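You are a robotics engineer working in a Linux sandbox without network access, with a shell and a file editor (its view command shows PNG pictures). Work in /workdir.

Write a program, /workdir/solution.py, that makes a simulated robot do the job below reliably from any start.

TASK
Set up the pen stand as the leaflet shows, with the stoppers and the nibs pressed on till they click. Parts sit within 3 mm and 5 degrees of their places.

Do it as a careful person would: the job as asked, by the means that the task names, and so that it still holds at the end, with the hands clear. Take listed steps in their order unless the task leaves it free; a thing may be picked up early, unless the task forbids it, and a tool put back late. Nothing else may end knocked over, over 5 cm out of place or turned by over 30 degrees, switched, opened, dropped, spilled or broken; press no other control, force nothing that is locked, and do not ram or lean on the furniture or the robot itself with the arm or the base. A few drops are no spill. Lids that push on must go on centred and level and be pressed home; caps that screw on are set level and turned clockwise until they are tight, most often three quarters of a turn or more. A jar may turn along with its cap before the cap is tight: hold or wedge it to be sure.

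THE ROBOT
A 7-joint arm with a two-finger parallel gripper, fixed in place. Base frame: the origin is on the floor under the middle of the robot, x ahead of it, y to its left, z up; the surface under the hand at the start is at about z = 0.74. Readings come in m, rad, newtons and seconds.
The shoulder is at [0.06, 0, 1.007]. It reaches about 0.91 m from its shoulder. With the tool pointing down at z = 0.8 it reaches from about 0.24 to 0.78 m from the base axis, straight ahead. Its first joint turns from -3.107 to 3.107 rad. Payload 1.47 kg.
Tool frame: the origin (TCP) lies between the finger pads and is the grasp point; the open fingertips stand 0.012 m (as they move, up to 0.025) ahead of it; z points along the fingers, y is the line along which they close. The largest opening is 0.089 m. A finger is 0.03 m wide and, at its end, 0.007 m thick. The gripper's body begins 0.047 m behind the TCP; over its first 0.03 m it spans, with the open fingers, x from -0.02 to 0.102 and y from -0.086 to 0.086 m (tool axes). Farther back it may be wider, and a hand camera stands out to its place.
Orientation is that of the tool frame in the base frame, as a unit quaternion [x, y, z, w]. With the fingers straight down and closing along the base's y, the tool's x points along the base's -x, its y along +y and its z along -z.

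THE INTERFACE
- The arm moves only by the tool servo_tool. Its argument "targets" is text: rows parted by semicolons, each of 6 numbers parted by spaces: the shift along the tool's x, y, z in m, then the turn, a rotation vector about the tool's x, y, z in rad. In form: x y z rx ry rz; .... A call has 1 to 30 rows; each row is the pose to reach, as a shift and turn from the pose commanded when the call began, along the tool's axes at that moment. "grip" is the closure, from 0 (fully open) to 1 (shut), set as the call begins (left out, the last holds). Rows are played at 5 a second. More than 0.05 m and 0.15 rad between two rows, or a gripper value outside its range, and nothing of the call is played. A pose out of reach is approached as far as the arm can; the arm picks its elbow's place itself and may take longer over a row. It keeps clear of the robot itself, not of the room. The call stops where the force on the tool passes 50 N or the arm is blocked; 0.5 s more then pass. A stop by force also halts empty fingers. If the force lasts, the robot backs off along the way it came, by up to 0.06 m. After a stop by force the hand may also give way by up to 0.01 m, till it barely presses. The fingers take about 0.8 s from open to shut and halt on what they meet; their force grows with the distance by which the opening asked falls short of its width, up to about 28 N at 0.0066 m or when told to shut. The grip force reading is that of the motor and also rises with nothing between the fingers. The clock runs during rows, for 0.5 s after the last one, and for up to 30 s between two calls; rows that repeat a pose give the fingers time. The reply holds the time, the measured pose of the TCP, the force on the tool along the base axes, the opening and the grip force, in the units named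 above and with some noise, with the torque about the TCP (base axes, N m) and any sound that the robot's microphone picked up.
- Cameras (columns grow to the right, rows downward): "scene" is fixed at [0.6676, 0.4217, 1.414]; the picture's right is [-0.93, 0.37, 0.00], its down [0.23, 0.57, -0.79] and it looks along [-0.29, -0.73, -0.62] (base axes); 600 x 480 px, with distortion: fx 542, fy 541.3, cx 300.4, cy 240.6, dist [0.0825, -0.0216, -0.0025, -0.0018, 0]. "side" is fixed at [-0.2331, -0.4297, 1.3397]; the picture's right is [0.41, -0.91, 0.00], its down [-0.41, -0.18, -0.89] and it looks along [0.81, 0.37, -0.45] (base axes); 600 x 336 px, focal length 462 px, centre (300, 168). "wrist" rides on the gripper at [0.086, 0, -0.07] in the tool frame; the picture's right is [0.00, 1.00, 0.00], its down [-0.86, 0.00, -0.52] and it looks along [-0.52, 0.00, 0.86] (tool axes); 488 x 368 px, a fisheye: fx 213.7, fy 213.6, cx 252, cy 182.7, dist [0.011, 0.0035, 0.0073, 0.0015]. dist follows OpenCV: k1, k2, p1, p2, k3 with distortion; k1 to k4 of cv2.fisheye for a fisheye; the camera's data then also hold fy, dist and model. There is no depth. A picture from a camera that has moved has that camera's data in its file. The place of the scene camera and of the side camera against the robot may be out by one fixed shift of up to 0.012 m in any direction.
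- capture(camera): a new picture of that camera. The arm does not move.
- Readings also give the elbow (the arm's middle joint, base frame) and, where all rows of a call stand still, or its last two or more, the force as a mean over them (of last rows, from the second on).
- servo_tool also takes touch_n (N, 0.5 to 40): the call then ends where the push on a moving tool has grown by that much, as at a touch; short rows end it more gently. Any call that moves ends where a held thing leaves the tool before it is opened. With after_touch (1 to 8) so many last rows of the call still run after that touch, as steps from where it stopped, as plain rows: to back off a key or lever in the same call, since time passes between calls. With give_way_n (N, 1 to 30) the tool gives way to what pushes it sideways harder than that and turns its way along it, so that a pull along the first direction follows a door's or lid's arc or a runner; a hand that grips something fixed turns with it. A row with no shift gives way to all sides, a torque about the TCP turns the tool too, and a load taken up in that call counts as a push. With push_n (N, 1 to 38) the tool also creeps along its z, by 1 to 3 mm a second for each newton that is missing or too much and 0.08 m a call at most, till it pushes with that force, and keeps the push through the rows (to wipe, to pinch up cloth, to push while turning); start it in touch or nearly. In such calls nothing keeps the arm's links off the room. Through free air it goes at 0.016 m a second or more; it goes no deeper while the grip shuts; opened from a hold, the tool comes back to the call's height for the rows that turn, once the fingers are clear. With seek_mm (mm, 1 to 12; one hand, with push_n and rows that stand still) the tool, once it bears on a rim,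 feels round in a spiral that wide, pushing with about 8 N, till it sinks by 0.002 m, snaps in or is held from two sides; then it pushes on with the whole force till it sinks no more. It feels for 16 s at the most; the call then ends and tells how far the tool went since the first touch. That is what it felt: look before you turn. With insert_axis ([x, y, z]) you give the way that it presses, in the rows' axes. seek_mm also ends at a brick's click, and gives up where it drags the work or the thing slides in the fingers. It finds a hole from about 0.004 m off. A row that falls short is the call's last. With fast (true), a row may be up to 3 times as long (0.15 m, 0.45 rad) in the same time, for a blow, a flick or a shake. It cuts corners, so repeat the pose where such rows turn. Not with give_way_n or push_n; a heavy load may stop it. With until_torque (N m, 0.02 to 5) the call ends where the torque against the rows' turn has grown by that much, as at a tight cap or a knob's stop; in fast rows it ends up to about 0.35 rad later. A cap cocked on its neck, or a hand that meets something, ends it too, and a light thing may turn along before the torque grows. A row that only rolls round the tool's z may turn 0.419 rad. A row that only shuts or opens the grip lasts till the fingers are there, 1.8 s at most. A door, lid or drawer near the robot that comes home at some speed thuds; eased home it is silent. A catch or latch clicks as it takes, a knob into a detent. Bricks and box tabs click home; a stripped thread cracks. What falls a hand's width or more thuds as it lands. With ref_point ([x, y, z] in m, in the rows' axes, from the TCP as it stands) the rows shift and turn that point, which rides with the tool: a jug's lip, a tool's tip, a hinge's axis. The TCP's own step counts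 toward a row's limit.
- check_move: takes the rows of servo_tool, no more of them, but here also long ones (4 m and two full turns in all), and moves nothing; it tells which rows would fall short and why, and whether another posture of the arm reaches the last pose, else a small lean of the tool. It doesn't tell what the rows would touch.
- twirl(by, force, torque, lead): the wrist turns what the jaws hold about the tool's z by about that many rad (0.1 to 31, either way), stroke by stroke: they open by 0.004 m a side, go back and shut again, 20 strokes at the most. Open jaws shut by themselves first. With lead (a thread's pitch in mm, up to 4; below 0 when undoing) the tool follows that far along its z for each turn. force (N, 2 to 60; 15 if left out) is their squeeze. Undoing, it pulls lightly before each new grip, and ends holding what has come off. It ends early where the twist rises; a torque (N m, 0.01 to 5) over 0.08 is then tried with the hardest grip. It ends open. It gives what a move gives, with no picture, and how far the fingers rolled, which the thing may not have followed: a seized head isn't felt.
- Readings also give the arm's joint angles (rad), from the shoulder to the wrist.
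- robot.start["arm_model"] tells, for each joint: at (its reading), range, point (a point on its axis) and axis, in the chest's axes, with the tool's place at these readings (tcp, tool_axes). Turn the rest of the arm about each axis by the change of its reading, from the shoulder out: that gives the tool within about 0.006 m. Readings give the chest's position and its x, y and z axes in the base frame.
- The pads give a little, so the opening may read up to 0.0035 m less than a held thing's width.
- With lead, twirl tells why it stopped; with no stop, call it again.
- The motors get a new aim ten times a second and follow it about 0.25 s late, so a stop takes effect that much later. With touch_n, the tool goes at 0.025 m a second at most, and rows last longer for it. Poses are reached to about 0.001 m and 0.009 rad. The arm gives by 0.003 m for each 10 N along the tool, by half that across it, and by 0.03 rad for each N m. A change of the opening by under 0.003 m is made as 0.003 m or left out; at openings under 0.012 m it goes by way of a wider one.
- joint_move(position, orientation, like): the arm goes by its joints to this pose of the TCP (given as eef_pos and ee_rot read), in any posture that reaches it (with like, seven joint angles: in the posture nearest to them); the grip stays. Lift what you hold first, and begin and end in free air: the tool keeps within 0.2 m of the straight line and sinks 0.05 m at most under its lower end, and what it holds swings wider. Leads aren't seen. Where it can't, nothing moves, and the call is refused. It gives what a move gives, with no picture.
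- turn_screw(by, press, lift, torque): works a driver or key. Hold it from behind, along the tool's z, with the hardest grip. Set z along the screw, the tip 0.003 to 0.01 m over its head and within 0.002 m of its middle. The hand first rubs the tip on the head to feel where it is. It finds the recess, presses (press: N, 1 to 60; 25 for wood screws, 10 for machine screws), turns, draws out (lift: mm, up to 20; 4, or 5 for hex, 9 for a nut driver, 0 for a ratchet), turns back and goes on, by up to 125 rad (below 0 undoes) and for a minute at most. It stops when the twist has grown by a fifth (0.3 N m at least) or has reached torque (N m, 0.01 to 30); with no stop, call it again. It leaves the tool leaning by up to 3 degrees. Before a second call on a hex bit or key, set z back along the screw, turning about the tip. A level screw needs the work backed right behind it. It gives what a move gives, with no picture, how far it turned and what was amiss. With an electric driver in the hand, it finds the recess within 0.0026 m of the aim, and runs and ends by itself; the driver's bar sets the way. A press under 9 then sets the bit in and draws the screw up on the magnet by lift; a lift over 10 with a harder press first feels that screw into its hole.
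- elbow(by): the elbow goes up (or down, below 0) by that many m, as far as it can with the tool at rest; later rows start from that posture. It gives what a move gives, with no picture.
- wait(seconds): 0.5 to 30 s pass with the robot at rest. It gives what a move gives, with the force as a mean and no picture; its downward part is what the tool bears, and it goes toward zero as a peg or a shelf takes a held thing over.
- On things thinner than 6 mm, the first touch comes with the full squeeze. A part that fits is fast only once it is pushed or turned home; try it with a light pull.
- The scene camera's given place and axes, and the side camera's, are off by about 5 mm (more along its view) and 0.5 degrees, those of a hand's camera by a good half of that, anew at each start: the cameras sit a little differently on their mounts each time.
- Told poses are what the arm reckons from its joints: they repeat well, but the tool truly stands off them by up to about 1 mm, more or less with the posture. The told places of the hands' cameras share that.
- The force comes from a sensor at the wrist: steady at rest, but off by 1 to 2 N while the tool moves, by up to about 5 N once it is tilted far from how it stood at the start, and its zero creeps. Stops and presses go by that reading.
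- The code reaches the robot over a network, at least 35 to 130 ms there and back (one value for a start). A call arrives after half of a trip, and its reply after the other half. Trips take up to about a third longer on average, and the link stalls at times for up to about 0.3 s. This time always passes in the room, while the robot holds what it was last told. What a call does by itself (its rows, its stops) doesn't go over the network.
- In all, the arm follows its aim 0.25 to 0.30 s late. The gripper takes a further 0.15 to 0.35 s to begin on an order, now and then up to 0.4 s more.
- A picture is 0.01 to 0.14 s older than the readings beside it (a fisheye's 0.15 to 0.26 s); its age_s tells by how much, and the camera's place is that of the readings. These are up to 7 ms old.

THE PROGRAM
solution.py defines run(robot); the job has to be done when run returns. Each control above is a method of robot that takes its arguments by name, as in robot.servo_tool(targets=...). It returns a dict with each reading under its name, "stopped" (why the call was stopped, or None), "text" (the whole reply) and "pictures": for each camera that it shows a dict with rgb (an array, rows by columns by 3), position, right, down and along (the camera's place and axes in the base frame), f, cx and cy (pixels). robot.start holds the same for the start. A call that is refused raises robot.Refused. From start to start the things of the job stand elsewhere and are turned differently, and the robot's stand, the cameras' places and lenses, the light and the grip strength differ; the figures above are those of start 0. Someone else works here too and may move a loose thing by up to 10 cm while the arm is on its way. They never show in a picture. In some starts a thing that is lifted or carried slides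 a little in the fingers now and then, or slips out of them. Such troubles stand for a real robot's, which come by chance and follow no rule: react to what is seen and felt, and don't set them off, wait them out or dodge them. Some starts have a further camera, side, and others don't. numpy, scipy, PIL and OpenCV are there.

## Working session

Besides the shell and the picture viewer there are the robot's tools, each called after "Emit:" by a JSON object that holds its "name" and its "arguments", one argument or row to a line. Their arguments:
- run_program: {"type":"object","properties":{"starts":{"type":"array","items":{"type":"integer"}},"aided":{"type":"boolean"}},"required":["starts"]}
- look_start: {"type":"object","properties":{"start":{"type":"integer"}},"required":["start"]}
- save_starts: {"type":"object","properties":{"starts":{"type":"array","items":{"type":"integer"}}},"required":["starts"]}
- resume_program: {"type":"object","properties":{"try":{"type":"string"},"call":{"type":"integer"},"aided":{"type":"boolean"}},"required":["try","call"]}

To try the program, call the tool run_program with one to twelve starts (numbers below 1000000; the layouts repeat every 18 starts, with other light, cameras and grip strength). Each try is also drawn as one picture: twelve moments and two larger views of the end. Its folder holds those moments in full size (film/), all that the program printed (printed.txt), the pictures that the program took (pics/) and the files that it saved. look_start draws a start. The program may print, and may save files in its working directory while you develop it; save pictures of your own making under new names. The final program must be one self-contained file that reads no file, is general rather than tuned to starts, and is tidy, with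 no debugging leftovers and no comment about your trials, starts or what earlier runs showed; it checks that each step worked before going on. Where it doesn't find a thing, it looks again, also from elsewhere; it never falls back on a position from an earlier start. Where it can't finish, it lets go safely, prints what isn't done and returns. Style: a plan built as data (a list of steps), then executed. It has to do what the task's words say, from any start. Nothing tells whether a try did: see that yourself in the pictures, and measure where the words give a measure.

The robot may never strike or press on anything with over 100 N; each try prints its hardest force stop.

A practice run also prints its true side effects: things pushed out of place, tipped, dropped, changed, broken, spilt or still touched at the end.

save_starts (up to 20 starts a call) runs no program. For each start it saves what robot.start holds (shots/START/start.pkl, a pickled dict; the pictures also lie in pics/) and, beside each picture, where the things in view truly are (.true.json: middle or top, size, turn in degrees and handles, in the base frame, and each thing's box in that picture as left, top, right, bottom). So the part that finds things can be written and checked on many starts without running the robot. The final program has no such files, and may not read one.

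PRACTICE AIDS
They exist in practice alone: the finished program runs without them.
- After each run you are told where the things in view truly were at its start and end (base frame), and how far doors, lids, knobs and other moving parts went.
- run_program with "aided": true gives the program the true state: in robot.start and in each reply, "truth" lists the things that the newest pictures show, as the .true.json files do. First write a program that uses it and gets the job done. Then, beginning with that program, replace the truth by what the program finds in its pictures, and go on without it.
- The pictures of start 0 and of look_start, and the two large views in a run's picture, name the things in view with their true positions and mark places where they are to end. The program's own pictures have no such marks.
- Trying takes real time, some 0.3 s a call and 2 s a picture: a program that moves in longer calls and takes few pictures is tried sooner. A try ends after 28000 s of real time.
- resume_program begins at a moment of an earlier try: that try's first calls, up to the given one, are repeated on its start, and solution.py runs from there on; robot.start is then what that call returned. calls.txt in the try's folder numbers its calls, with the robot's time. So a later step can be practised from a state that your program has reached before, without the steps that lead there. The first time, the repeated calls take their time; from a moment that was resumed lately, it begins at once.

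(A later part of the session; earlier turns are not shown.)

Emit:
{"name": "run_program", "arguments": {
  "starts": [240,241,243,246,249,251,252,255],
  "aided": true
}}

```text
start 240: the program ran to its end; ended at 1174 s after 567 calls; force stops 0; side effects: none; picture: runs/032_start240/film.png
truly, at the start (base frame, m): slate stand base middle [0.625, -0.122, 0.779], turned -144.0 degrees; china inkwell middle [0.44, 0.026, 0.76], turned -139.0 degrees; black pen holder middle [0.492, -0.198, 0.82], turned 47.0 degrees; china inkwell middle [0.72, -0.018, 0.766], turned 47.0 degrees; red pen holder middle [0.529, -0.232, 0.82], turned 47.0 degrees; brass stopper middle [0.782, -0.053, 0.756], turned 140.0 degrees; gilt nib middle [0.419, -0.13, 0.799], turned -133.0 degrees; brass stopper middle [0.539, -0.029, 0.764], turned 78.0 degrees; gilt nib middle [0.455, -0.164, 0.799], turned -133.0 degrees; brown desk board middle [0.568, -0.071, 0.745], turned -133.0 degrees; nib block middle [0.474, -0.181, 0.768], turned -133.0 degrees
truly, at the end (base frame, m): slate stand base middle [0.625, -0.122, 0.779], turned -144.0 degrees; china inkwell middle [0.591, -0.127, 0.776], turned -14.0 degrees; black pen holder middle [0.694, -0.109, 0.838], turned 167.0 degrees; china inkwell middle [0.639, -0.091, 0.776], turned 33.0 degrees; red pen holder middle [0.591, -0.184, 0.838], turned 72.0 degrees; brass stopper middle [0.591, -0.127, 0.8], turned 0.0 degrees; gilt nib middle [0.591, -0.184, 0.913], turned 137.0 degrees; brass stopper middle [0.639, -0.091, 0.8], turned 65.0 degrees; gilt nib middle [0.694, -0.109, 0.913], turned -13.0 degrees; brown desk board middle [0.568, -0.071, 0.745], turned -133.0 degrees; nib block middle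 [0.473, -0.181, 0.768], turned -133.0 degrees
Looking again: the inkwell is no longer between the fingers
Looking again: the stopper is no longer between the fingers
Looking again: the black holder is no longer between the fingers
Looking again: the red holder is no longer between the fingers
Looking again: the nib is no longer between the fingers
Looking again: the nib is no longer between the fingers
Looking again: the nib is no longer between the fingers
Looking again: the left nib is not seen in its place
Looking again: the nib is not where it was
The pen stand is set up.

start 241: the program ran to its end; ended at 2293 s after 759 calls; force stops 0; side effects: none; picture: runs/032_start241/film.png
truly, at the start (base frame, m): slate stand base middle [0.634, 0.353, 0.779], turned -82.0 degrees; china inkwell middle [0.762, 0.308, 0.761], turned 93.0 degrees; black pen holder middle [0.649, 0.209, 0.82], turned 98.0 degrees; china inkwell middle [0.75, 0.485, 0.761], turned -66.0 degrees; red pen holder middle [0.698, 0.216, 0.82], turned 98.0 degrees; brass stopper middle [0.609, 0.504, 0.764], turned -161.0 degrees; gilt nib middle [0.55, 0.195, 0.799], turned -82.0 degrees; brass stopper middle [0.522, 0.315, 0.764], turned -76.0 degrees; gilt nib middle [0.599, 0.202, 0.799], turned -82.0 degrees; clear pane middle [0.605, -0.295, 0.777], turned -90.0 degrees; clear pane middle [0.647, -0.295, 0.777], turned -90.0 degrees
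truly, at the end (base frame, m): slate stand base middle [0.634, 0.353, 0.779], turned -82.0 degrees; china inkwell middle [0.613, 0.381, 0.776], turned -37.0 degrees; black pen holder middle [0.748, 0.097, 0.746], turned 107.0 degrees; china inkwell middle [0.622, 0.321, 0.776], turned -70.0 degrees; red pen holder middle [0.672, 0.294, 0.838], turned -30.0 degrees; brass stopper middle [0.622, 0.321, 0.8], turned -170.0 degrees; gilt nib middle [0.561, 0.283, 0.754], turned 3.0 degrees; brass stopper middle [0.613, 0.381, 0.8], turned -70.0 degrees; gilt nib middle [0.672, 0.294, 0.913], turned -15.0 degrees; nib block middle [0.622, 0.205, 0.768], turned -82.0 degrees; brown desk board middle [0.599, 0.348, 0.745], turned -82.0 degrees
Looking again: the inkwell is no longer between the fingers
Looking again: the stopper is no longer between the fingers
Looking again: the black holder is no longer between the fingers
Looking again: no black holder is in sight
Looking again: no black holder is in sight
Looking again: no black holder is in sight
Looking again: no black holder is in sight
Looking again: no black holder is in sight
Looking again: no black holder is in sight
Looking again: the red holder is no longer between the fingers
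Looking again: the nib is no longer between the fingers
Looking again: the nib is not where it was
Looking again: the nib is no longer between the fingers
Looking again: the nib is no longer between the fingers
Looking again: the nib is not where it was
Looking again: the right nib is not seen in its place
Not done: black holder, left nib

start 243: the program ran to its end; ended at 2093 s after 801 calls; force stops 0; side effects: none; picture: runs/032_start243/film.png
truly, at the start (base frame, m): slate stand base middle [0.652, 0.112, 0.779], turned -179.0 degrees; china inkwell middle [0.446, 0.227, 0.76], turned 105.0 degrees; black pen holder middle [0.653, 0.002, 0.82], turned 92.0 degrees; china inkwell middle [0.598, 0.316, 0.766], turned 18.0 degrees; red pen holder middle [0.703, 0.004, 0.82], turned 92.0 degrees; brass stopper middle [0.502, 0.142, 0.764], turned -51.0 degrees; gilt nib middle [0.553, 0.0, 0.799], turned -88.0 degrees; brass stopper middle [0.621, 0.235, 0.764], turned 27.0 degrees; gilt nib middle [0.603, 0.001, 0.799], turned -88.0 degrees; nib block middle [0.628, 0.002, 0.768], turned -88.0 degrees; brown desk board middle [0.618, 0.147, 0.745], turned -88.0 degrees
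truly, at the end (base frame, m): slate stand base middle [0.653, 0.111, 0.779], turned -179.0 degrees; china inkwell middle [0.622, 0.127, 0.776], turned -164.0 degrees; black pen holder middle [0.778, 0.121, 0.746], turned 180.0 degrees; china inkwell middle [0.682, 0.127, 0.776], turned -4.0 degrees; red pen holder middle [0.589, 0.081, 0.838], turned 22.0 degrees; brass stopper middle [0.622, 0.127, 0.8], turned -63.0 degrees; gilt nib middle [0.657, 0.097, 0.778], turned 81.0 degrees; brass stopper middle [0.682, 0.127, 0.8], turned 19.0 degrees; gilt nib middle [0.778, 0.195, 0.746], turned 180.0 degrees; nib block middle [0.627, 0.002, 0.768], turned -88.0 degrees; brown desk board middle [0.619, 0.146, 0.745], turned -88.0 degrees
Looking again: the inkwell is no longer between the fingers
Looking again: the stopper is no longer between the fingers
Looking again: the black holder is no longer between the fingers
Looking again: the red holder is no longer between the fingers
Looking again: the red holder is not seen in its place
Looking again: the nib is no longer between the fingers
Looking again: the red holder is not where it was
Looking again: the nib is no longer between the fingers
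Looking again: the nib is no longer between the fingers
Looking again: the left nib is not seen in its place
Looking again: no nib can be reached
Looking again: no nib can be reached
Looking again: no nib can be reached
Looking again: the left nib is not seen in its place
Looking again: no black holder can be reached
Looking again: no black holder can be reached
Looking again: no black holder can be reached
Looking again: no black holder can be reached
Looking again: no black holder can be reached
Looking again: no black holder can be reached
Looking again: no nib can be reached
Looking again: no nib can be reached
Looking again: no nib can be reached
Looking again: no nib can be reached
Not done: black holder, left nib, right nib

start 246: the program ran to its end; ended at 1062 s after 487 calls; force stops 0; side effects: none; picture: runs/032_start246/film.png
truly, at the start (base frame, m): slate stand base middle [0.639, 0.213, 0.779], turned -100.0 degrees; china inkwell middle [0.641, 0.377, 0.766], turned -96.0 degrees; black pen holder middle [0.609, 0.071, 0.82], turned 80.0 degrees; china inkwell middle [0.745, 0.342, 0.766], turned 174.0 degrees; red pen holder middle [0.658, 0.062, 0.82], turned 80.0 degrees; brass stopper middle [0.459, 0.375, 0.752], turned -75.0 degrees; gilt nib middle [0.51, 0.088, 0.799], turned -100.0 degrees; brass stopper middle [0.511, 0.163, 0.764], turned 104.0 degrees; gilt nib middle [0.559, 0.079, 0.799], turned -100.0 degrees; brown desk board middle [0.604, 0.219, 0.745], turned -100.0 degrees
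truly, at the end (base frame, m): slate stand base middle [0.639, 0.213, 0.779], turned -100.0 degrees; china inkwell middle [0.627, 0.245, 0.776], turned -109.0 degrees; black pen holder middle [0.679, 0.27, 0.838], turned 0.0 degrees; china inkwell middle [0.617, 0.185, 0.776], turned -160.0 degrees; red pen holder middle [0.657, 0.145, 0.838], turned 89.0 degrees; brass stopper middle [0.617, 0.185, 0.8], turned 6.0 degrees; gilt nib middle [0.657, 0.145, 0.913], turned -95.0 degrees; brass stopper middle [0.627, 0.245, 0.8], turned 99.0 degrees; gilt nib middle [0.679, 0.27, 0.913], turned -107.0 degrees; nib block middle [0.584, 0.075, 0.768], turned -100.0 degrees; brown desk board middle [0.604, 0.219, 0.745], turned -100.0 degrees
Looking again: the inkwell is no longer between the fingers
Looking again: the stopper is no longer between the fingers
Looking again: the stopper did not stay as it was put down
Looking again: the black holder is no longer between the fingers
Looking again: the red holder is no longer between the fingers
Looking again: the nib is no longer between the fingers
Looking again: the nib is no longer between the fingers
Looking again: the nib is no longer between the fingers
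Looking again: the red holder is not where it was
Looking again: the right nib is not seen in its place
The pen stand is set up.

start 249: the program ran to its end; ended at 1466 s after 648 calls; force stops 0; side effects: none; picture: runs/032_start249/film.png
truly, at the start (base frame, m): slate stand base middle [0.595, 0.221, 0.779], turned -93.0 degrees; china inkwell middle [0.386, 0.202, 0.761], turned -93.0 degrees; black pen holder middle [0.582, 0.076, 0.82], turned 87.0 degrees; china inkwell middle [0.689, 0.345, 0.766], turned 121.0 degrees; red pen holder middle [0.632, 0.074, 0.82], turned 87.0 degrees; brass stopper middle [0.457, 0.34, 0.764], turned -177.0 degrees; gilt nib middle [0.482, 0.082, 0.799], turned -93.0 degrees; brass stopper middle [0.495, 0.244, 0.764], turned -29.0 degrees; gilt nib middle [0.532, 0.079, 0.799], turned -93.0 degrees; brown desk board middle [0.56, 0.223, 0.745], turned -93.0 degrees; nib block middle [0.557, 0.078, 0.768], turned -93.0 degrees
truly, at the end (base frame, m): slate stand base middle [0.595, 0.221, 0.779], turned -93.0 degrees; china inkwell middle [0.577, 0.191, 0.776], turned 179.0 degrees; black pen holder middle [0.629, 0.284, 0.838], turned 105.0 degrees; china inkwell middle [0.581, 0.251, 0.776], turned 118.0 degrees; red pen holder middle [0.621, 0.155, 0.838], turned 92.0 degrees; brass stopper middle [0.577, 0.191, 0.8], turned 161.0 degrees; gilt nib middle [0.629, 0.284, 0.913], turned 83.0 degrees; brass stopper middle [0.581, 0.251, 0.8], turned -27.0 degrees; gilt nib middle [0.6, 0.288, 0.778], turned -52.0 degrees; nib block middle [0.557, 0.078, 0.768], turned -93.0 degrees; brown desk board middle [0.56, 0.223, 0.745], turned -93.0 degrees
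Looking again: the inkwell is no longer between the fingers
Looking again: the inkwell is not where it was
Looking again: the stopper is no longer between the fingers
Looking again: the black holder is no longer between the fingers
Looking again: the red holder is no longer between the fingers
Looking again: the nib is no longer between the fingers
Looking again: the nib is no longer between the fingers
Looking again: the nib is no longer between the fingers
Looking again: the left nib is not seen in its place
Looking again: no nib can be reached
Looking again: the nib is no longer between the fingers
Looking again: no nib can be reached
Looking again: no nib can be reached
Looking again: no nib can be reached
Looking again: the nib is not where it was
Looking again: no nib can be reached
Not done: right nib

start 251: the program ran to its end; ended at 2444 s after 842 calls; force stops 0; side effects: ps pen1 on the floor; picture: runs/032_start251/film.png
truly, at the start (base frame, m): slate stand base middle [0.69, 0.273, 0.778], turned 180.0 degrees; china inkwell middle [0.446, 0.321, 0.761], turned 75.0 degrees; black pen holder middle [0.655, 0.098, 0.82], turned 94.0 degrees; china inkwell middle [0.68, 0.387, 0.766], turned 94.0 degrees; red pen holder middle [0.705, 0.101, 0.82], turned 94.0 degrees; brass stopper middle [0.699, 0.176, 0.764], turned 66.0 degrees; gilt nib middle [0.555, 0.091, 0.799], turned -86.0 degrees; brass stopper middle [0.559, 0.296, 0.764], turned 2.0 degrees; gilt nib middle [0.605, 0.094, 0.799], turned -86.0 degrees; brown desk board middle [0.615, 0.24, 0.745], turned -86.0 degrees
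truly, at the end (base frame, m): slate stand base middle [0.691, 0.272, 0.778], turned 180.0 degrees; china inkwell middle [0.661, 0.288, 0.776], turned 32.0 degrees; black pen holder middle [0.575, 0.268, 0.771], turned 33.0 degrees; china inkwell middle [0.721, 0.288, 0.775], turned 82.0 degrees; red pen holder middle [0.154, 0.348, 0.006], turned -75.0 degrees; brass stopper middle [0.661, 0.288, 0.8], turned -142.0 degrees; gilt nib middle [0.555, 0.091, 0.799], turned -86.0 degrees; brass stopper middle [0.722, 0.288, 0.798], turned -2.0 degrees; gilt nib middle [0.598, -0.006, 0.744], turned 157.0 degrees; nib block middle [0.629, 0.096, 0.768], turned -86.0 degrees; brown desk board middle [0.615, 0.24, 0.745], turned -86.0 degrees
Looking again: the inkwell is no longer between the fingers
Looking again: the stopper is no longer between the fingers
Looking again: no stopper is in sight
Looking again: the stopper is no longer between the fingers
Looking again: the black holder is no longer between the fingers
Looking again: the red holder is no longer between the fingers
Looking again: the red holder is not seen in its place
Looking again: no red holder is in sight
Looking again: no red holder is in sight
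Looking again: no red holder is in sight
Looking again: no red holder is in sight
Looking again: no red holder is in sight
Looking again: the nib is no longer between the fingers
Looking again: there is no place to put the black holder down
Looking again: there is no place to put the black holder down
Looking again: there is no place to put the black holder down
Looking again: there is no place to put the black holder down
Looking again: there is no place to put the black holder down
Looking again: the black holder is no longer between the fingers
Not done: black holder, red holder, left nib, right nib

start 252: the program ran to its end; ended at 1161 s after 538 calls; force stops 0; side effects: none; picture: runs/032_start252/film.png
truly, at the start (base frame, m): slate stand base middle [0.592, -0.115, 0.779], turned 132.0 degrees; china inkwell middle [0.717, -0.08, 0.766], turned 95.0 degrees; black pen holder middle [0.453, -0.23, 0.82], turned 48.0 degrees; china inkwell middle [0.427, -0.035, 0.766], turned 60.0 degrees; red pen holder middle [0.49, -0.263, 0.82], turned 48.0 degrees; brass stopper middle [0.573, -0.245, 0.764], turned -41.0 degrees; gilt nib middle [0.379, -0.163, 0.799], turned -132.0 degrees; brass stopper middle [0.504, 0.003, 0.764], turned 4.0 degrees; gilt nib middle [0.416, -0.196, 0.799], turned -132.0 degrees; brown desk board middle [0.528, -0.102, 0.745], turned -132.0 degrees; nib block middle [0.434, -0.213, 0.768], turned -132.0 degrees
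truly, at the end (base frame, m): slate stand base middle [0.592, -0.115, 0.779], turned 132.0 degrees; china inkwell middle [0.624, -0.126, 0.776], turned 92.0 degrees; black pen holder middle [0.613, -0.182, 0.838], turned 58.0 degrees; china inkwell middle [0.584, -0.081, 0.776], turned 57.0 degrees; red pen holder middle [0.527, -0.087, 0.838], turned 66.0 degrees; brass stopper middle [0.584, -0.081, 0.8], turned -171.0 degrees; gilt nib middle [0.527, -0.087, 0.913], turned -140.0 degrees; brass stopper middle [0.624, -0.126, 0.8], turned -8.0 degrees; gilt nib middle [0.613, -0.182, 0.913], turned 72.0 degrees; brown desk board middle [0.528, -0.102, 0.745], turned -132.0 degrees; nib block middle [0.434, -0.213, 0.768], turned -132.0 degrees
Looking again: the inkwell is no longer between the fingers
Looking again: the stopper is no longer between the fingers
Looking again: the black holder is no longer between the fingers
Looking again: no black holder can be reached
Looking again: the red holder is no longer between the fingers
Looking again: the nib is no longer between the fingers
Looking again: the nib is no longer between the fingers
Looking again: the nib is no longer between the fingers
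The pen stand is set up.

start 255: the program ran to its end; ended at 1241 s after 580 calls; force stops 0; side effects: none; picture: runs/032_start255/film.png
truly, at the start (base frame, m): slate stand base middle [0.535, 0.233, 0.779], turned 7.0 degrees; china inkwell middle [0.382, 0.253, 0.766], turned -73.0 degrees; black pen holder middle [0.55, 0.141, 0.82], turned 100.0 degrees; china inkwell middle [0.483, 0.407, 0.766], turned -45.0 degrees; red pen holder middle [0.599, 0.149, 0.82], turned 100.0 degrees; brass stopper middle [0.396, 0.186, 0.764], turned -90.0 degrees; gilt nib middle [0.452, 0.124, 0.799], turned -80.0 degrees; brass stopper middle [0.426, 0.328, 0.764], turned -28.0 degrees; gilt nib middle [0.501, 0.133, 0.799], turned -80.0 degrees; clear pane middle [0.505, -0.395, 0.777], turned -90.0 degrees; clear pane middle [0.547, -0.395, 0.777], turned -90.0 degrees; clear pane middle [0.589, -0.395, 0.777], turned -90.0 degrees
truly, at the end (base frame, m): slate stand base middle [0.535, 0.233, 0.779], turned 7.0 degrees; china inkwell middle [0.507, 0.213, 0.776], turned -77.0 degrees; black pen holder middle [0.467, 0.255, 0.838], turned 98.0 degrees; china inkwell middle [0.566, 0.22, 0.776], turned -78.0 degrees; red pen holder middle [0.594, 0.271, 0.838], turned 165.0 degrees; brass stopper middle [0.507, 0.213, 0.8], turned -93.0 degrees; gilt nib middle [0.467, 0.255, 0.913], turned -169.0 degrees; brass stopper middle [0.566, 0.22, 0.8], turned -51.0 degrees; gilt nib middle [0.594, 0.271, 0.913], turned -106.0 degrees; nib block middle [0.525, 0.136, 0.768], turned -80.0 degrees; brown desk board middle [0.496, 0.279, 0.745], turned -80.0 degrees
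Looking again: the inkwell is not where it was
Looking again: the inkwell is no longer between the fingers
Looking again: the stopper is no longer between the fingers
Looking again: the black holder is no longer between the fingers
Looking again: the red holder is no longer between the fingers
Looking again: the nib is no longer between the fingers
Looking again: the nib is no longer between the fingers
Looking again: the nib is no longer between the fingers
Looking again: the nib is not where it was
Looking again: the nib is not where it was
The pen stand is set up.
```

```bash
cd /workdir && wc -l src/*.py && cat dev/build.sh && ls runs | tail -12 && cat src/50_job.py
```

```text
  360 src/10_shapes.py
  189 src/20_view.py
  423 src/25_find.py
  121 src/27_scene.py
  147 src/30_arm.py
  233 src/40_plan.py
  449 src/50_job.py
 1922 total
#!/bin/bash
cd /workdir; cat src/*.py > solution.py
if [ "$1" = dbg ]; then cat dev/logwrap.py >> solution.py; fi
python3 -m py_compile solution.py && wc -l solution.py
031_start234
031_start235
031_start237
031_start239
032_start240
032_start241
032_start243
032_start246
032_start249
032_start251
032_start252
032_start255


# ------------------------------------------------------------------- the job

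# How each part goes in: the depth from first touch to home and the miss that it forgives (mm),
# the push that counts as a touch, and the most that it is pressed with till it clicks (N).
Fitting = namedtuple('Fitting', 'depth catch touch press')
FITS = {'inkwell': Fitting(14, 1.6, 5, 0), 'stopper': Fitting(7, 1, 5, 33), 'black holder': Fitting(34, 2.2, 4, 0),
        'red holder': Fitting(34, 2.2, 4, 0), 'nib': Fitting(8.4, 1.1, 2, 22)}
AWKWARD = 14
LOOKOUTS = [(0.45, 0.1, 1.07), (0.45, -0.15, 1.07), (0.42, 0.33, 1.07), (0.58, 0.1, 1.07)]
ROUNDS = [[(0, -0.06, -2.4), (0, 0.06, -0.8), (0, -0.06, 0.8), (0, 0.06, 2.4)],
          [(-0.1, -0.17, 0), (0.08, -0.15, 1.6), (0.08, 0.15, -1.6), (-0.1, 0.17, 2.7)]]
MOST_TOUCHES = 26


def likeliest_offset(misses, catch):
    """How far off its reckoned place a hole most likely is, given the offsets at which it has been missed."""
    offsets = grid(*[np.linspace(-4.5, 4.5, 37) * catch] * 2, [0])
    odds = (1 + dot(offsets, offsets) / (1.7 * catch) ** 2) ** -2
    for miss in misses:
        odds *= 1 - 0.9 * np.exp(-(norm((offsets - miss)[:, :2]) / catch) ** 4)
    return offsets[gaussian_filter(odds.reshape(37, 37), 2).argmax()]


class Worker:
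    """Carries out the steps of a plan."""

    def __init__(self, robot, plan):
        self.arm, self.plan = Arm(robot), plan
        self.scene, self.fresh = None, False
        self.part, self.hold, self.lay = None, None, False
        self.pressed, self.refuted = set(), []

    # Moving

    def obstacles(self):
        return self.scene.things if self.scene else []

    def load(self):
        return self.hold.pose(self.part.solids[0].skin(5 * MM)) if self.part else None

    def check_grip(self):
        if self.part and (self.arm.lost_load or abs(self.arm.gap - self.hold.width) > max(4 * MM, self.hold.width / 4)):
            kind, self.part, self.fresh = self.part.kind, None, False
            raise Trouble(f'the {kind} is no longer between the fingers')

    def follow(self, poses, **options):
        """Move; a touch that was asked for ends the move and gives True, any other stop is trouble."""
        arrived = self.arm.follow(poses, **options)
        self.check_grip()
        if not arrived and not ('touch_n' in options and self.arm.touched):
            raise Trouble(f'the arm stopped: {self.arm.stopped}')
        return not arrived

    def move(self, pose, step=0.012, **options):
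        return self.follow(slide(self.arm.tool, pose, step), **options)

    def settle(self, pose):
        """Move, and again if the hand has come to rest beside the pose."""
        for _ in range(3):
            self.move(pose)
            if norm((self.arm.tool.p - pose.p)[:2]) < 0.45 * MM:
                break

    def travel(self, pose):
        if self.arm.twisted:
            self.arm.untwist()
        self.follow(route(self.arm.tool, pose, self.arm.gap, self.obstacles(), self.load()))
        self.arm.raise_elbow()

    def rise(self, by=LIFT):
        """Straight up, as far as the arm reaches."""
        poses = slide(self.arm.tool, self.arm.tool.shifted(by * Z), 0.01)
        self.follow([pose for pose, slack in zip(poses, slack_of(poses)) if slack > -6 * MM] or poses[:1])

    # Looking

    def look_from(self, place, roll):
        """A list of one picture from about this place, or of none if the hand can't go there."""
        for rise, inward in grid((0, 0.03, 0.07, 0.12), (0, 0.05, 0.1)):
            p = np.array(place) + rise * Z - inward * unit([*place[:2], 0])
            pose = Pose(p, tool_axes(p, -Z, np.array(roll)))
            if slack_of([pose])[0] > 0 and clearance([pose], [self.arm.gap], self.obstacles(), self.load())[0] > 0.018:
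                self.travel(pose)
                return [self.arm.look()]
        return []

    def look_for_board(self, views):
        """Look from high up, from one place after another till the board shows; adds the pictures to the views."""
        for place in LOOKOUTS:
            views += self.look_from(place, -2.7)
            self.arm.camera.balance(views)
            board = find_board(views)
            if board:
                self.arm.open_to(FULL_GAP)
                return board
        raise Trouble('the board is not in sight')

    def survey(self, attempt):
        """Look at the table from several sides, and from more while anything is missing; no two attempts look alike."""
        views = []
        board = self.scene.get('board') if self.part else self.look_for_board(views)
        middle = board.pose.p + turn(2.4 * attempt * Z) @ (min(0.012 * attempt, 0.04) * X)
        for stations in ROUNDS:
            for x, y, roll in stations:
                views += self.look_from((middle[0] + x, middle[1] + y, 0.965), roll)
            try:
                self.scene = Scene(self.plan, views, self.part and self.part.kind, self.refuted)
                self.fresh = True
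                if self.scene.complete:
                    break
            except Trouble:
                if stations is ROUNDS[-1]:
                    raise

    def check_surroundings(self, view):
        """Anything loose that is plainly not where it was calls for a new survey."""
        for thing in self.scene.loose('inkwell', 'stopper', 'red holder') + [self.scene.get('base')]:
            suits, contrast, _, pixels = colour_check(thing, [view], self.scene.things + [self.part] * bool(self.part))
            if pixels > 250 and suits < 0.5 and contrast < 0.1 and self.scene.trust(thing) == 1:
                self.refuted.append(thing.middle)
                raise Trouble(f'the {thing.kind} is not where it was')

    def inspect_hold(self):
        """See how the part sits between the fingers now, unless it is too small for that; returns the picture."""
        view, tool = self.arm.look(), self.arm.tool
        self.part.pose = tool @ self.hold.pose
        pads = tool.shifted(tool.axis * (tip_of(self.arm.gap) - 7 * MM))
        swings = self.lay and self.part.kind == 'inkwell'
        if self.part.kind != 'nib' and follow_slide(self.part, view, self.scene.things, pads, swings):
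            self.hold = self.hold._replace(pose=tool.inverse() @ self.part.pose)
        self.part.pose = tool @ self.hold.pose
        return view

    def inspect_carrier(self, step, views):
        """Fit the base, and then, from its place on the base, the thing that the held part goes on."""
        base, carrier = self.scene.placed['base'], self.scene.placed[step.on]
        others, before = self.scene.things + [self.part], base.pose
        sure = refit(base, views, others, ([3 * MM, 3 * MM, 1e-5, 1e-4, 1e-4, 0.01], np.eye(3)), (), SHORT_REACHES)
        if sure < 0.45:
            base.pose = before
        if carrier is not base:
            carrier.pose = self.scene.seat(next(s for s in self.plan if s.name == step.on))
            sure = confirm(carrier, views, others, seated=True)
        if sure < SURE:
            raise Trouble(f'the {step.on} is not where it was')

    # Handling

    def take(self, part, transfer, lift=True):
        """Grip a part. Gives False, with nothing done, if the close look shows that it needs another grip."""
        hold = transfer.hold
        self.arm.open_to(opening_at(transfer.pick, hold.width, self.scene.without(part))[1])
        self.travel(transfer.pick.shifted(LIFT * Z))
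        view = self.arm.look()
        before, middle, seated = part.pose, part.middle, part in self.scene.placed.values()
        if confirm(part, [view], self.scene.things, seated) < SURE:
            part.pose = before
            self.refuted.append(part.middle)
            raise Trouble(f'the {part.kind} is not where it was')
        self.check_surroundings(view)
        if angle(before.axis, part.pose.axis) > 25 * DEG:
            return False
        swing = between(before.axis, part.pose.axis) * (not part.standing)
        picks = [Pose(part.middle, turn(share * swing)) @ transfer.pick.shifted(-middle) for share in (1, 0.6, 0.3, 0)]
        pick = picks[np.argmax(np.minimum(slack_of(picks), 0))]
        self.settle(pick.shifted(25 * MM * Z))
        if self.move(pick, step=0.005, touch_n=4) and self.arm.tool.p[2] > pick.p[2] + 2.5 * MM:
            raise Trouble(f'the fingers met something over the {part.kind}')
        self.arm.open_to(0)
        pose = self.arm.tool.inverse() @ part.pose
        middle = pose(hold.pose.local((tip_of(hold.width) - 7 * MM) * Z)[2] * Z)
        squared = hold.pose.axis if abs(hold.pose.axis[1]) > 0.5 else pose.axis * (1, 0, 1)
        level = Pose(middle * (1, 0, 1), turn(between(pose.axis, squared))) @ Pose(-middle)
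        self.part, self.hold, self.lay = part, hold._replace(pose=level @ pose), not part.standing
        self.arm.sounds.clear()
        self.check_grip()
        if lift:
            self.scene.things.remove(part)
            self.rise()
            self.inspect_hold()
        return True

    def aim(self, goal, near):
        """The tool pose, about as `near`, that puts the held part at the goal; the part's spin is left free."""
        axis = (near @ self.hold.pose).axis
        R = turn(between(axis, goal.axis)) @ near.R
        return Pose(goal.p - R @ self.hold.pose.p, R)

    def release(self):
        """Open, withdraw, and return the part that was held."""
        part, self.part = self.part, None
        part.pose = self.arm.tool @ self.hold.pose
        self.arm.open_to(opening_at(self.arm.tool, self.hold.width, self.scene.without(part))[1])
        self.rise()
        return part

    def set_down(self, goal, near):
        """Put the held part down at a free place, and see that it stays there."""
        self.travel(self.aim(goal, near).shifted(LIFT * Z))
        self.check_surroundings(self.inspect_hold())
        place = self.aim(goal, near)
        self.move(place.shifted(22 * MM * Z))
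        self.lower(place, 3)
        part = self.release()
        part.pose = Pose([*part.pose.p[:2], goal.p[2]], turn(between(part.pose.axis, goal.axis)) @ part.pose.R)
        sure = confirm(part, [self.arm.look()], self.scene.things)
        self.scene.things.append(part)
        if sure < SURE:
            raise Trouble(f'the {part.kind} did not stay as it was put down')

    def put_away(self):
        """Put the held part down on a free place, as nearly upright as the hold allows."""
        for tilt in resting_tilts(self.part.kind, 180):
            for _, goal in free_places(self.scene, self.part, tilt):
                leg = Leg(goal, self.hold, self.scene.things)
                _, k = cheapest([leg])
                if k is not None:
                    return self.set_down(goal, leg.tool(k))
        raise Trouble(f'there is no place to put the {self.part.kind} down')

    def put_below(self):
        """Put the held part down on whatever is under it."""
        self.move(self.arm.tool.shifted((TABLE_Z - self.arm.tool.p[2]) * Z), step=0.005, touch_n=3)
        self.release()

    def lower(self, home, touch):
        """Go down towards a pose till something is touched; returns how far above it that is."""
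        self.move(home.shifted(-6 * MM * Z), step=0.003, touch_n=touch)
        return self.arm.tool.p[2] - home.p[2]

    def line_up(self, step, near):
        """Bring the held part over its place, looking on the way down; returns the tool's pose for its home."""
        fitting = FITS[step.kind]
        self.travel(self.aim(self.scene.seat(step), near).shifted(max(LIFT, (fitting.depth + 22) * MM) * Z))
        view = self.inspect_hold()
        self.inspect_carrier(step, [view])
        self.check_surroundings(view)
        closer = self.aim(self.scene.seat(step), near).shifted((fitting.depth + 12) * MM * Z)
        self.move(closer, step=0.005, touch_n=fitting.touch)
        self.inspect_carrier(step, [view, self.inspect_hold()])
        return self.aim(self.scene.seat(step), near)

    def insert(self, step, home):
        """Lower the held part into its place, feeling round for it where it lands on the rim.

        The part may hang lower in the fingers than is known, so the highest touch is taken as the rim.
        """
        fitting = FITS[step.kind]
        rim, hover, touches, offset = fitting.depth * MM, self.arm.tool.p[2] - home.p[2], [], 0 * Z
        for _ in range(MOST_TOUCHES):
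            self.settle(home.shifted(offset + hover * Z))
            self.lower(home.shifted(offset), fitting.touch)
            touches.append(self.arm.tool(self.hold.pose.p) - home(self.hold.pose.p))
            if touches[-1][2] < rim - 3 * MM:
                break
            rim = max(rim, touches[-1][2])
            hover = rim + min(fitting.depth + 2, 10) * MM
            self.move(Pose([*self.arm.tool.p[:2], home.p[2] + hover], home.R))
            hits = [touch * (1, 1, 0) for touch in touches if touch[2] < rim - 3 * MM]
            offset = hits[len(touches) % len(hits)] if hits else likeliest_offset(touches, fitting.catch * MM)
        else:
            raise Trouble(f'the {step.kind} does not go into its place')
        for _ in range(2):
            if self.arm.tool.p[2] - home.p[2] > 3 * MM and not fitting.press:
                self.lower(Pose([*self.arm.tool.p[:2], home.p[2]], home.R), fitting.touch + 2)

    def press(self, step):
        """Press the held part straight down, a little harder each time, till it clicks, and ease off.

        Says whether it clicked or bore the whole push.
        """
        start, idle = self.arm.tool, self.arm.force[2]

        def nudge(down):
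            self.move(Pose([*start.p[:2], self.arm.tool.p[2] - down], start.R))
            return self.arm.force[2] - idle

        push = nudge(3 * MM)
        for _ in range(22):
            if self.arm.heard_click or push > FITS[step.kind].press or start.p[2] - self.arm.tool.p[2] > 7 * MM:
                break
            push = nudge(2 * MM)
        home = self.arm.heard_click or push > FITS[step.kind].press
        for _ in range(6):
            if push > 3:
                push = nudge(-min(0.4 * push, 5) * MM)
        return home

    # Steps

    def done(self, step):
        return step.name in self.scene.placed and (step.name in self.pressed or not FITS[step.kind].press)

    def choose(self, step):
        """A loose part for the step and what to do with it: into its place if it can go there, else nearer to upright.

        Whatever lies in the way at that place comes first, then what lies close to it.
        """
        seat, awkward = self.scene.seat(step), []

        def precedence(part):
            far = norm(part.middle - seat.p)
            return far + round(part.pose.tilt) * (far > 0.05)

        parts = self.scene.blockers(step)[:1] or sorted(self.scene.loose(step.kind), key=precedence)
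        for part in parts:
            things = self.scene.without(part)
            upright = part.pose.tilt < 35 * DEG
            grips = (GRIPS if upright else STEADY_GRIPS).get(part.kind)
            if grips and part.kind == step.kind:
                transfer = plan_transfer(part, grips, [(0, seat)], things, keep_facing=upright and part.kind == 'nib')
                if transfer:
                    return part, transfer, True
            for tilt in resting_tilts(part.kind, part.pose.tilt / DEG + 15):
                transfer = plan_transfer(part, GRIPS[part.kind], free_places(self.scene, part, tilt), things)
                if transfer and transfer.cost < AWKWARD:
                    return part, transfer, False
                awkward += [(part, transfer, False)] if transfer else []
        if awkward:
            return awkward[0]
        raise Trouble(f'no {step.kind} can be reached' if parts else f'no {step.kind} is in sight')

    def seat_held(self, step, near):
        """Put the held part into its place, press it home if the hold suits that, and let go."""
        self.pressed.discard(step.name)
        self.insert(step, self.line_up(step, near))
        if FITS[step.kind].press and self.arm.tool.tilt > 140 * DEG:
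            self.press(step)
        if self.arm.heard_click:
            self.pressed.add(step.name)
        elif FITS[step.kind].press:
            if norm(((self.arm.tool @ self.hold.pose).p - self.scene.seat(step).p)[:2]) > 4.5 * MM:
                raise Trouble(f'the {step.kind} has come down beside its place')
        self.check_seated(step, self.release())

    def check_seated(self, step, part):
        """The step counts as placed only when a new picture shows the part in its place."""
        seat = self.scene.seat(step)
        part.pose = Pose(seat.p, turn(between(part.pose.axis, seat.axis)) @ part.pose.R)
        self.scene.placed.pop(step.name, None)
        self.scene.things = self.scene.without(part)
        sure = confirm(part, [self.arm.look()], self.scene.things, seated=True)
        if sure < SURE or not self.scene.is_home(part, step):
            raise Trouble(f'the {step.name} is not seen in its place')
        self.scene.place(part, step)

    def advance(self, step):
        """Do the next thing that the step needs."""
        if self.part:
            leg = Leg(self.scene.seat(step), self.hold, self.scene.things)
            facing = np.where(np.arange(len(SPINS)) == 0, 0, 5 * (step.kind == 'nib'))
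            _, k = cheapest([leg], facing)
            if k is None or self.part.kind != step.kind or step.name in self.scene.placed or self.scene.blockers(step):
                return self.put_away()
            return self.seat_held(step, leg.tool(k))
        if step.name in self.scene.placed:
            part = self.scene.placed[step.name]
            transfer = plan_press(part, self.scene.without(part))
            if not transfer:
                raise Trouble(f'the {step.name} cannot be reached')
            self.take(part, transfer, lift=False)
            if self.press(step):
                self.pressed.add(step.name)
            return self.check_seated(step, self.release())
        part, transfer, to_seat = self.choose(step)
        if self.take(part, transfer) and not to_seat:
            self.set_down(transfer.goal, transfer.place)

    @contextmanager
    def reporting(self, doing):
        """Print any trouble, and go on."""
        try:
            yield
        except (Trouble, self.arm.robot.Refused) as trouble:
            print(f'While {doing}: {trouble}')

    def recover(self):
        """After trouble: open an empty hand a little and lift the hand clear."""
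        self.fresh = False
        with self.reporting('backing off'):
            if not self.part and self.arm.gap < 20 * MM:
                self.arm.open_to(20 * MM)
            self.rise()

    def work(self):
        """Go through the plan in its order, and look it over at the end; returns the steps that are not done."""
        tries, troubles, looked_over = Counter(), Counter(), False
        while troubles[None] < MOST_TROUBLES:
            step = None
            try:
                if not self.fresh:
                    self.survey(troubles.total())
                    looked_over = True
                step = next((s for s in self.plan if s.on in self.scene.placed and not self.done(s)
                             and tries[s] < MOST_TRIES and troubles[s] < MOST_TROUBLES), None)
                if step:
                    tries[step] += 1
                    looked_over = False
                    self.advance(step)
                elif self.part:
                    self.put_away()
                elif looked_over:
                    break
                else:
                    self.fresh = False
            except (Trouble, self.arm.robot.Refused) as trouble:
                print(f'Looking again: {trouble}')
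                troubles[step] += 1
                self.recover()
        return [step for step in self.plan if not (self.scene and self.done(step))]

    def finish(self):
        """Leave nothing in the hand and the hand clear of the work."""
        for let_go in (self.put_away, self.put_below):
            if self.part:
                with self.reporting('letting go'):
                    let_go()
        with self.reporting('withdrawing'):
            self.rise()
            self.look_from(LOOKOUTS[0], -2.7)


def resting_tilts(kind, most):
    """The tilts, up to `most`, at which a part can be put down."""
    return [tilt for tilt in REST_TILTS[kind] if tilt < min(most, 150)]


# A step puts a part of a kind on the base or on an earlier step's part, at a place (mm) in that one's frame.
Step = namedtuple('Step', 'name kind on at')
MOST_TRIES, MOST_TROUBLES = 14, 5
PLAN = [
    Step('left inkwell', 'inkwell', 'base', (*WELLS[0], WELL_FLOOR)),
    Step('right inkwell', 'inkwell', 'base', (*WELLS[1], WELL_FLOOR)),
    Step('left stopper', 'stopper', 'left inkwell', (0, 0, 26)),
    Step('right stopper', 'stopper', 'right inkwell', (0, 0, 26)),
    Step('black holder', 'black holder', 'base', (*SOCKETS[0], SLATE_TOP)),
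    Step('red holder', 'red holder', 'base', (*SOCKETS[1], SLATE_TOP)),
    Step('left nib', 'nib', 'black holder', (0, 0, 120.6)),
    Step('right nib', 'nib', 'red holder', (0, 0, 120.6)),
]


def run(robot):
    worker = Worker(robot, PLAN)
    undone = worker.work()
    worker.finish()
    print('Not done: ' + ', '.join(step.name for step in undone) if undone else 'The pen stand is set up.')
```

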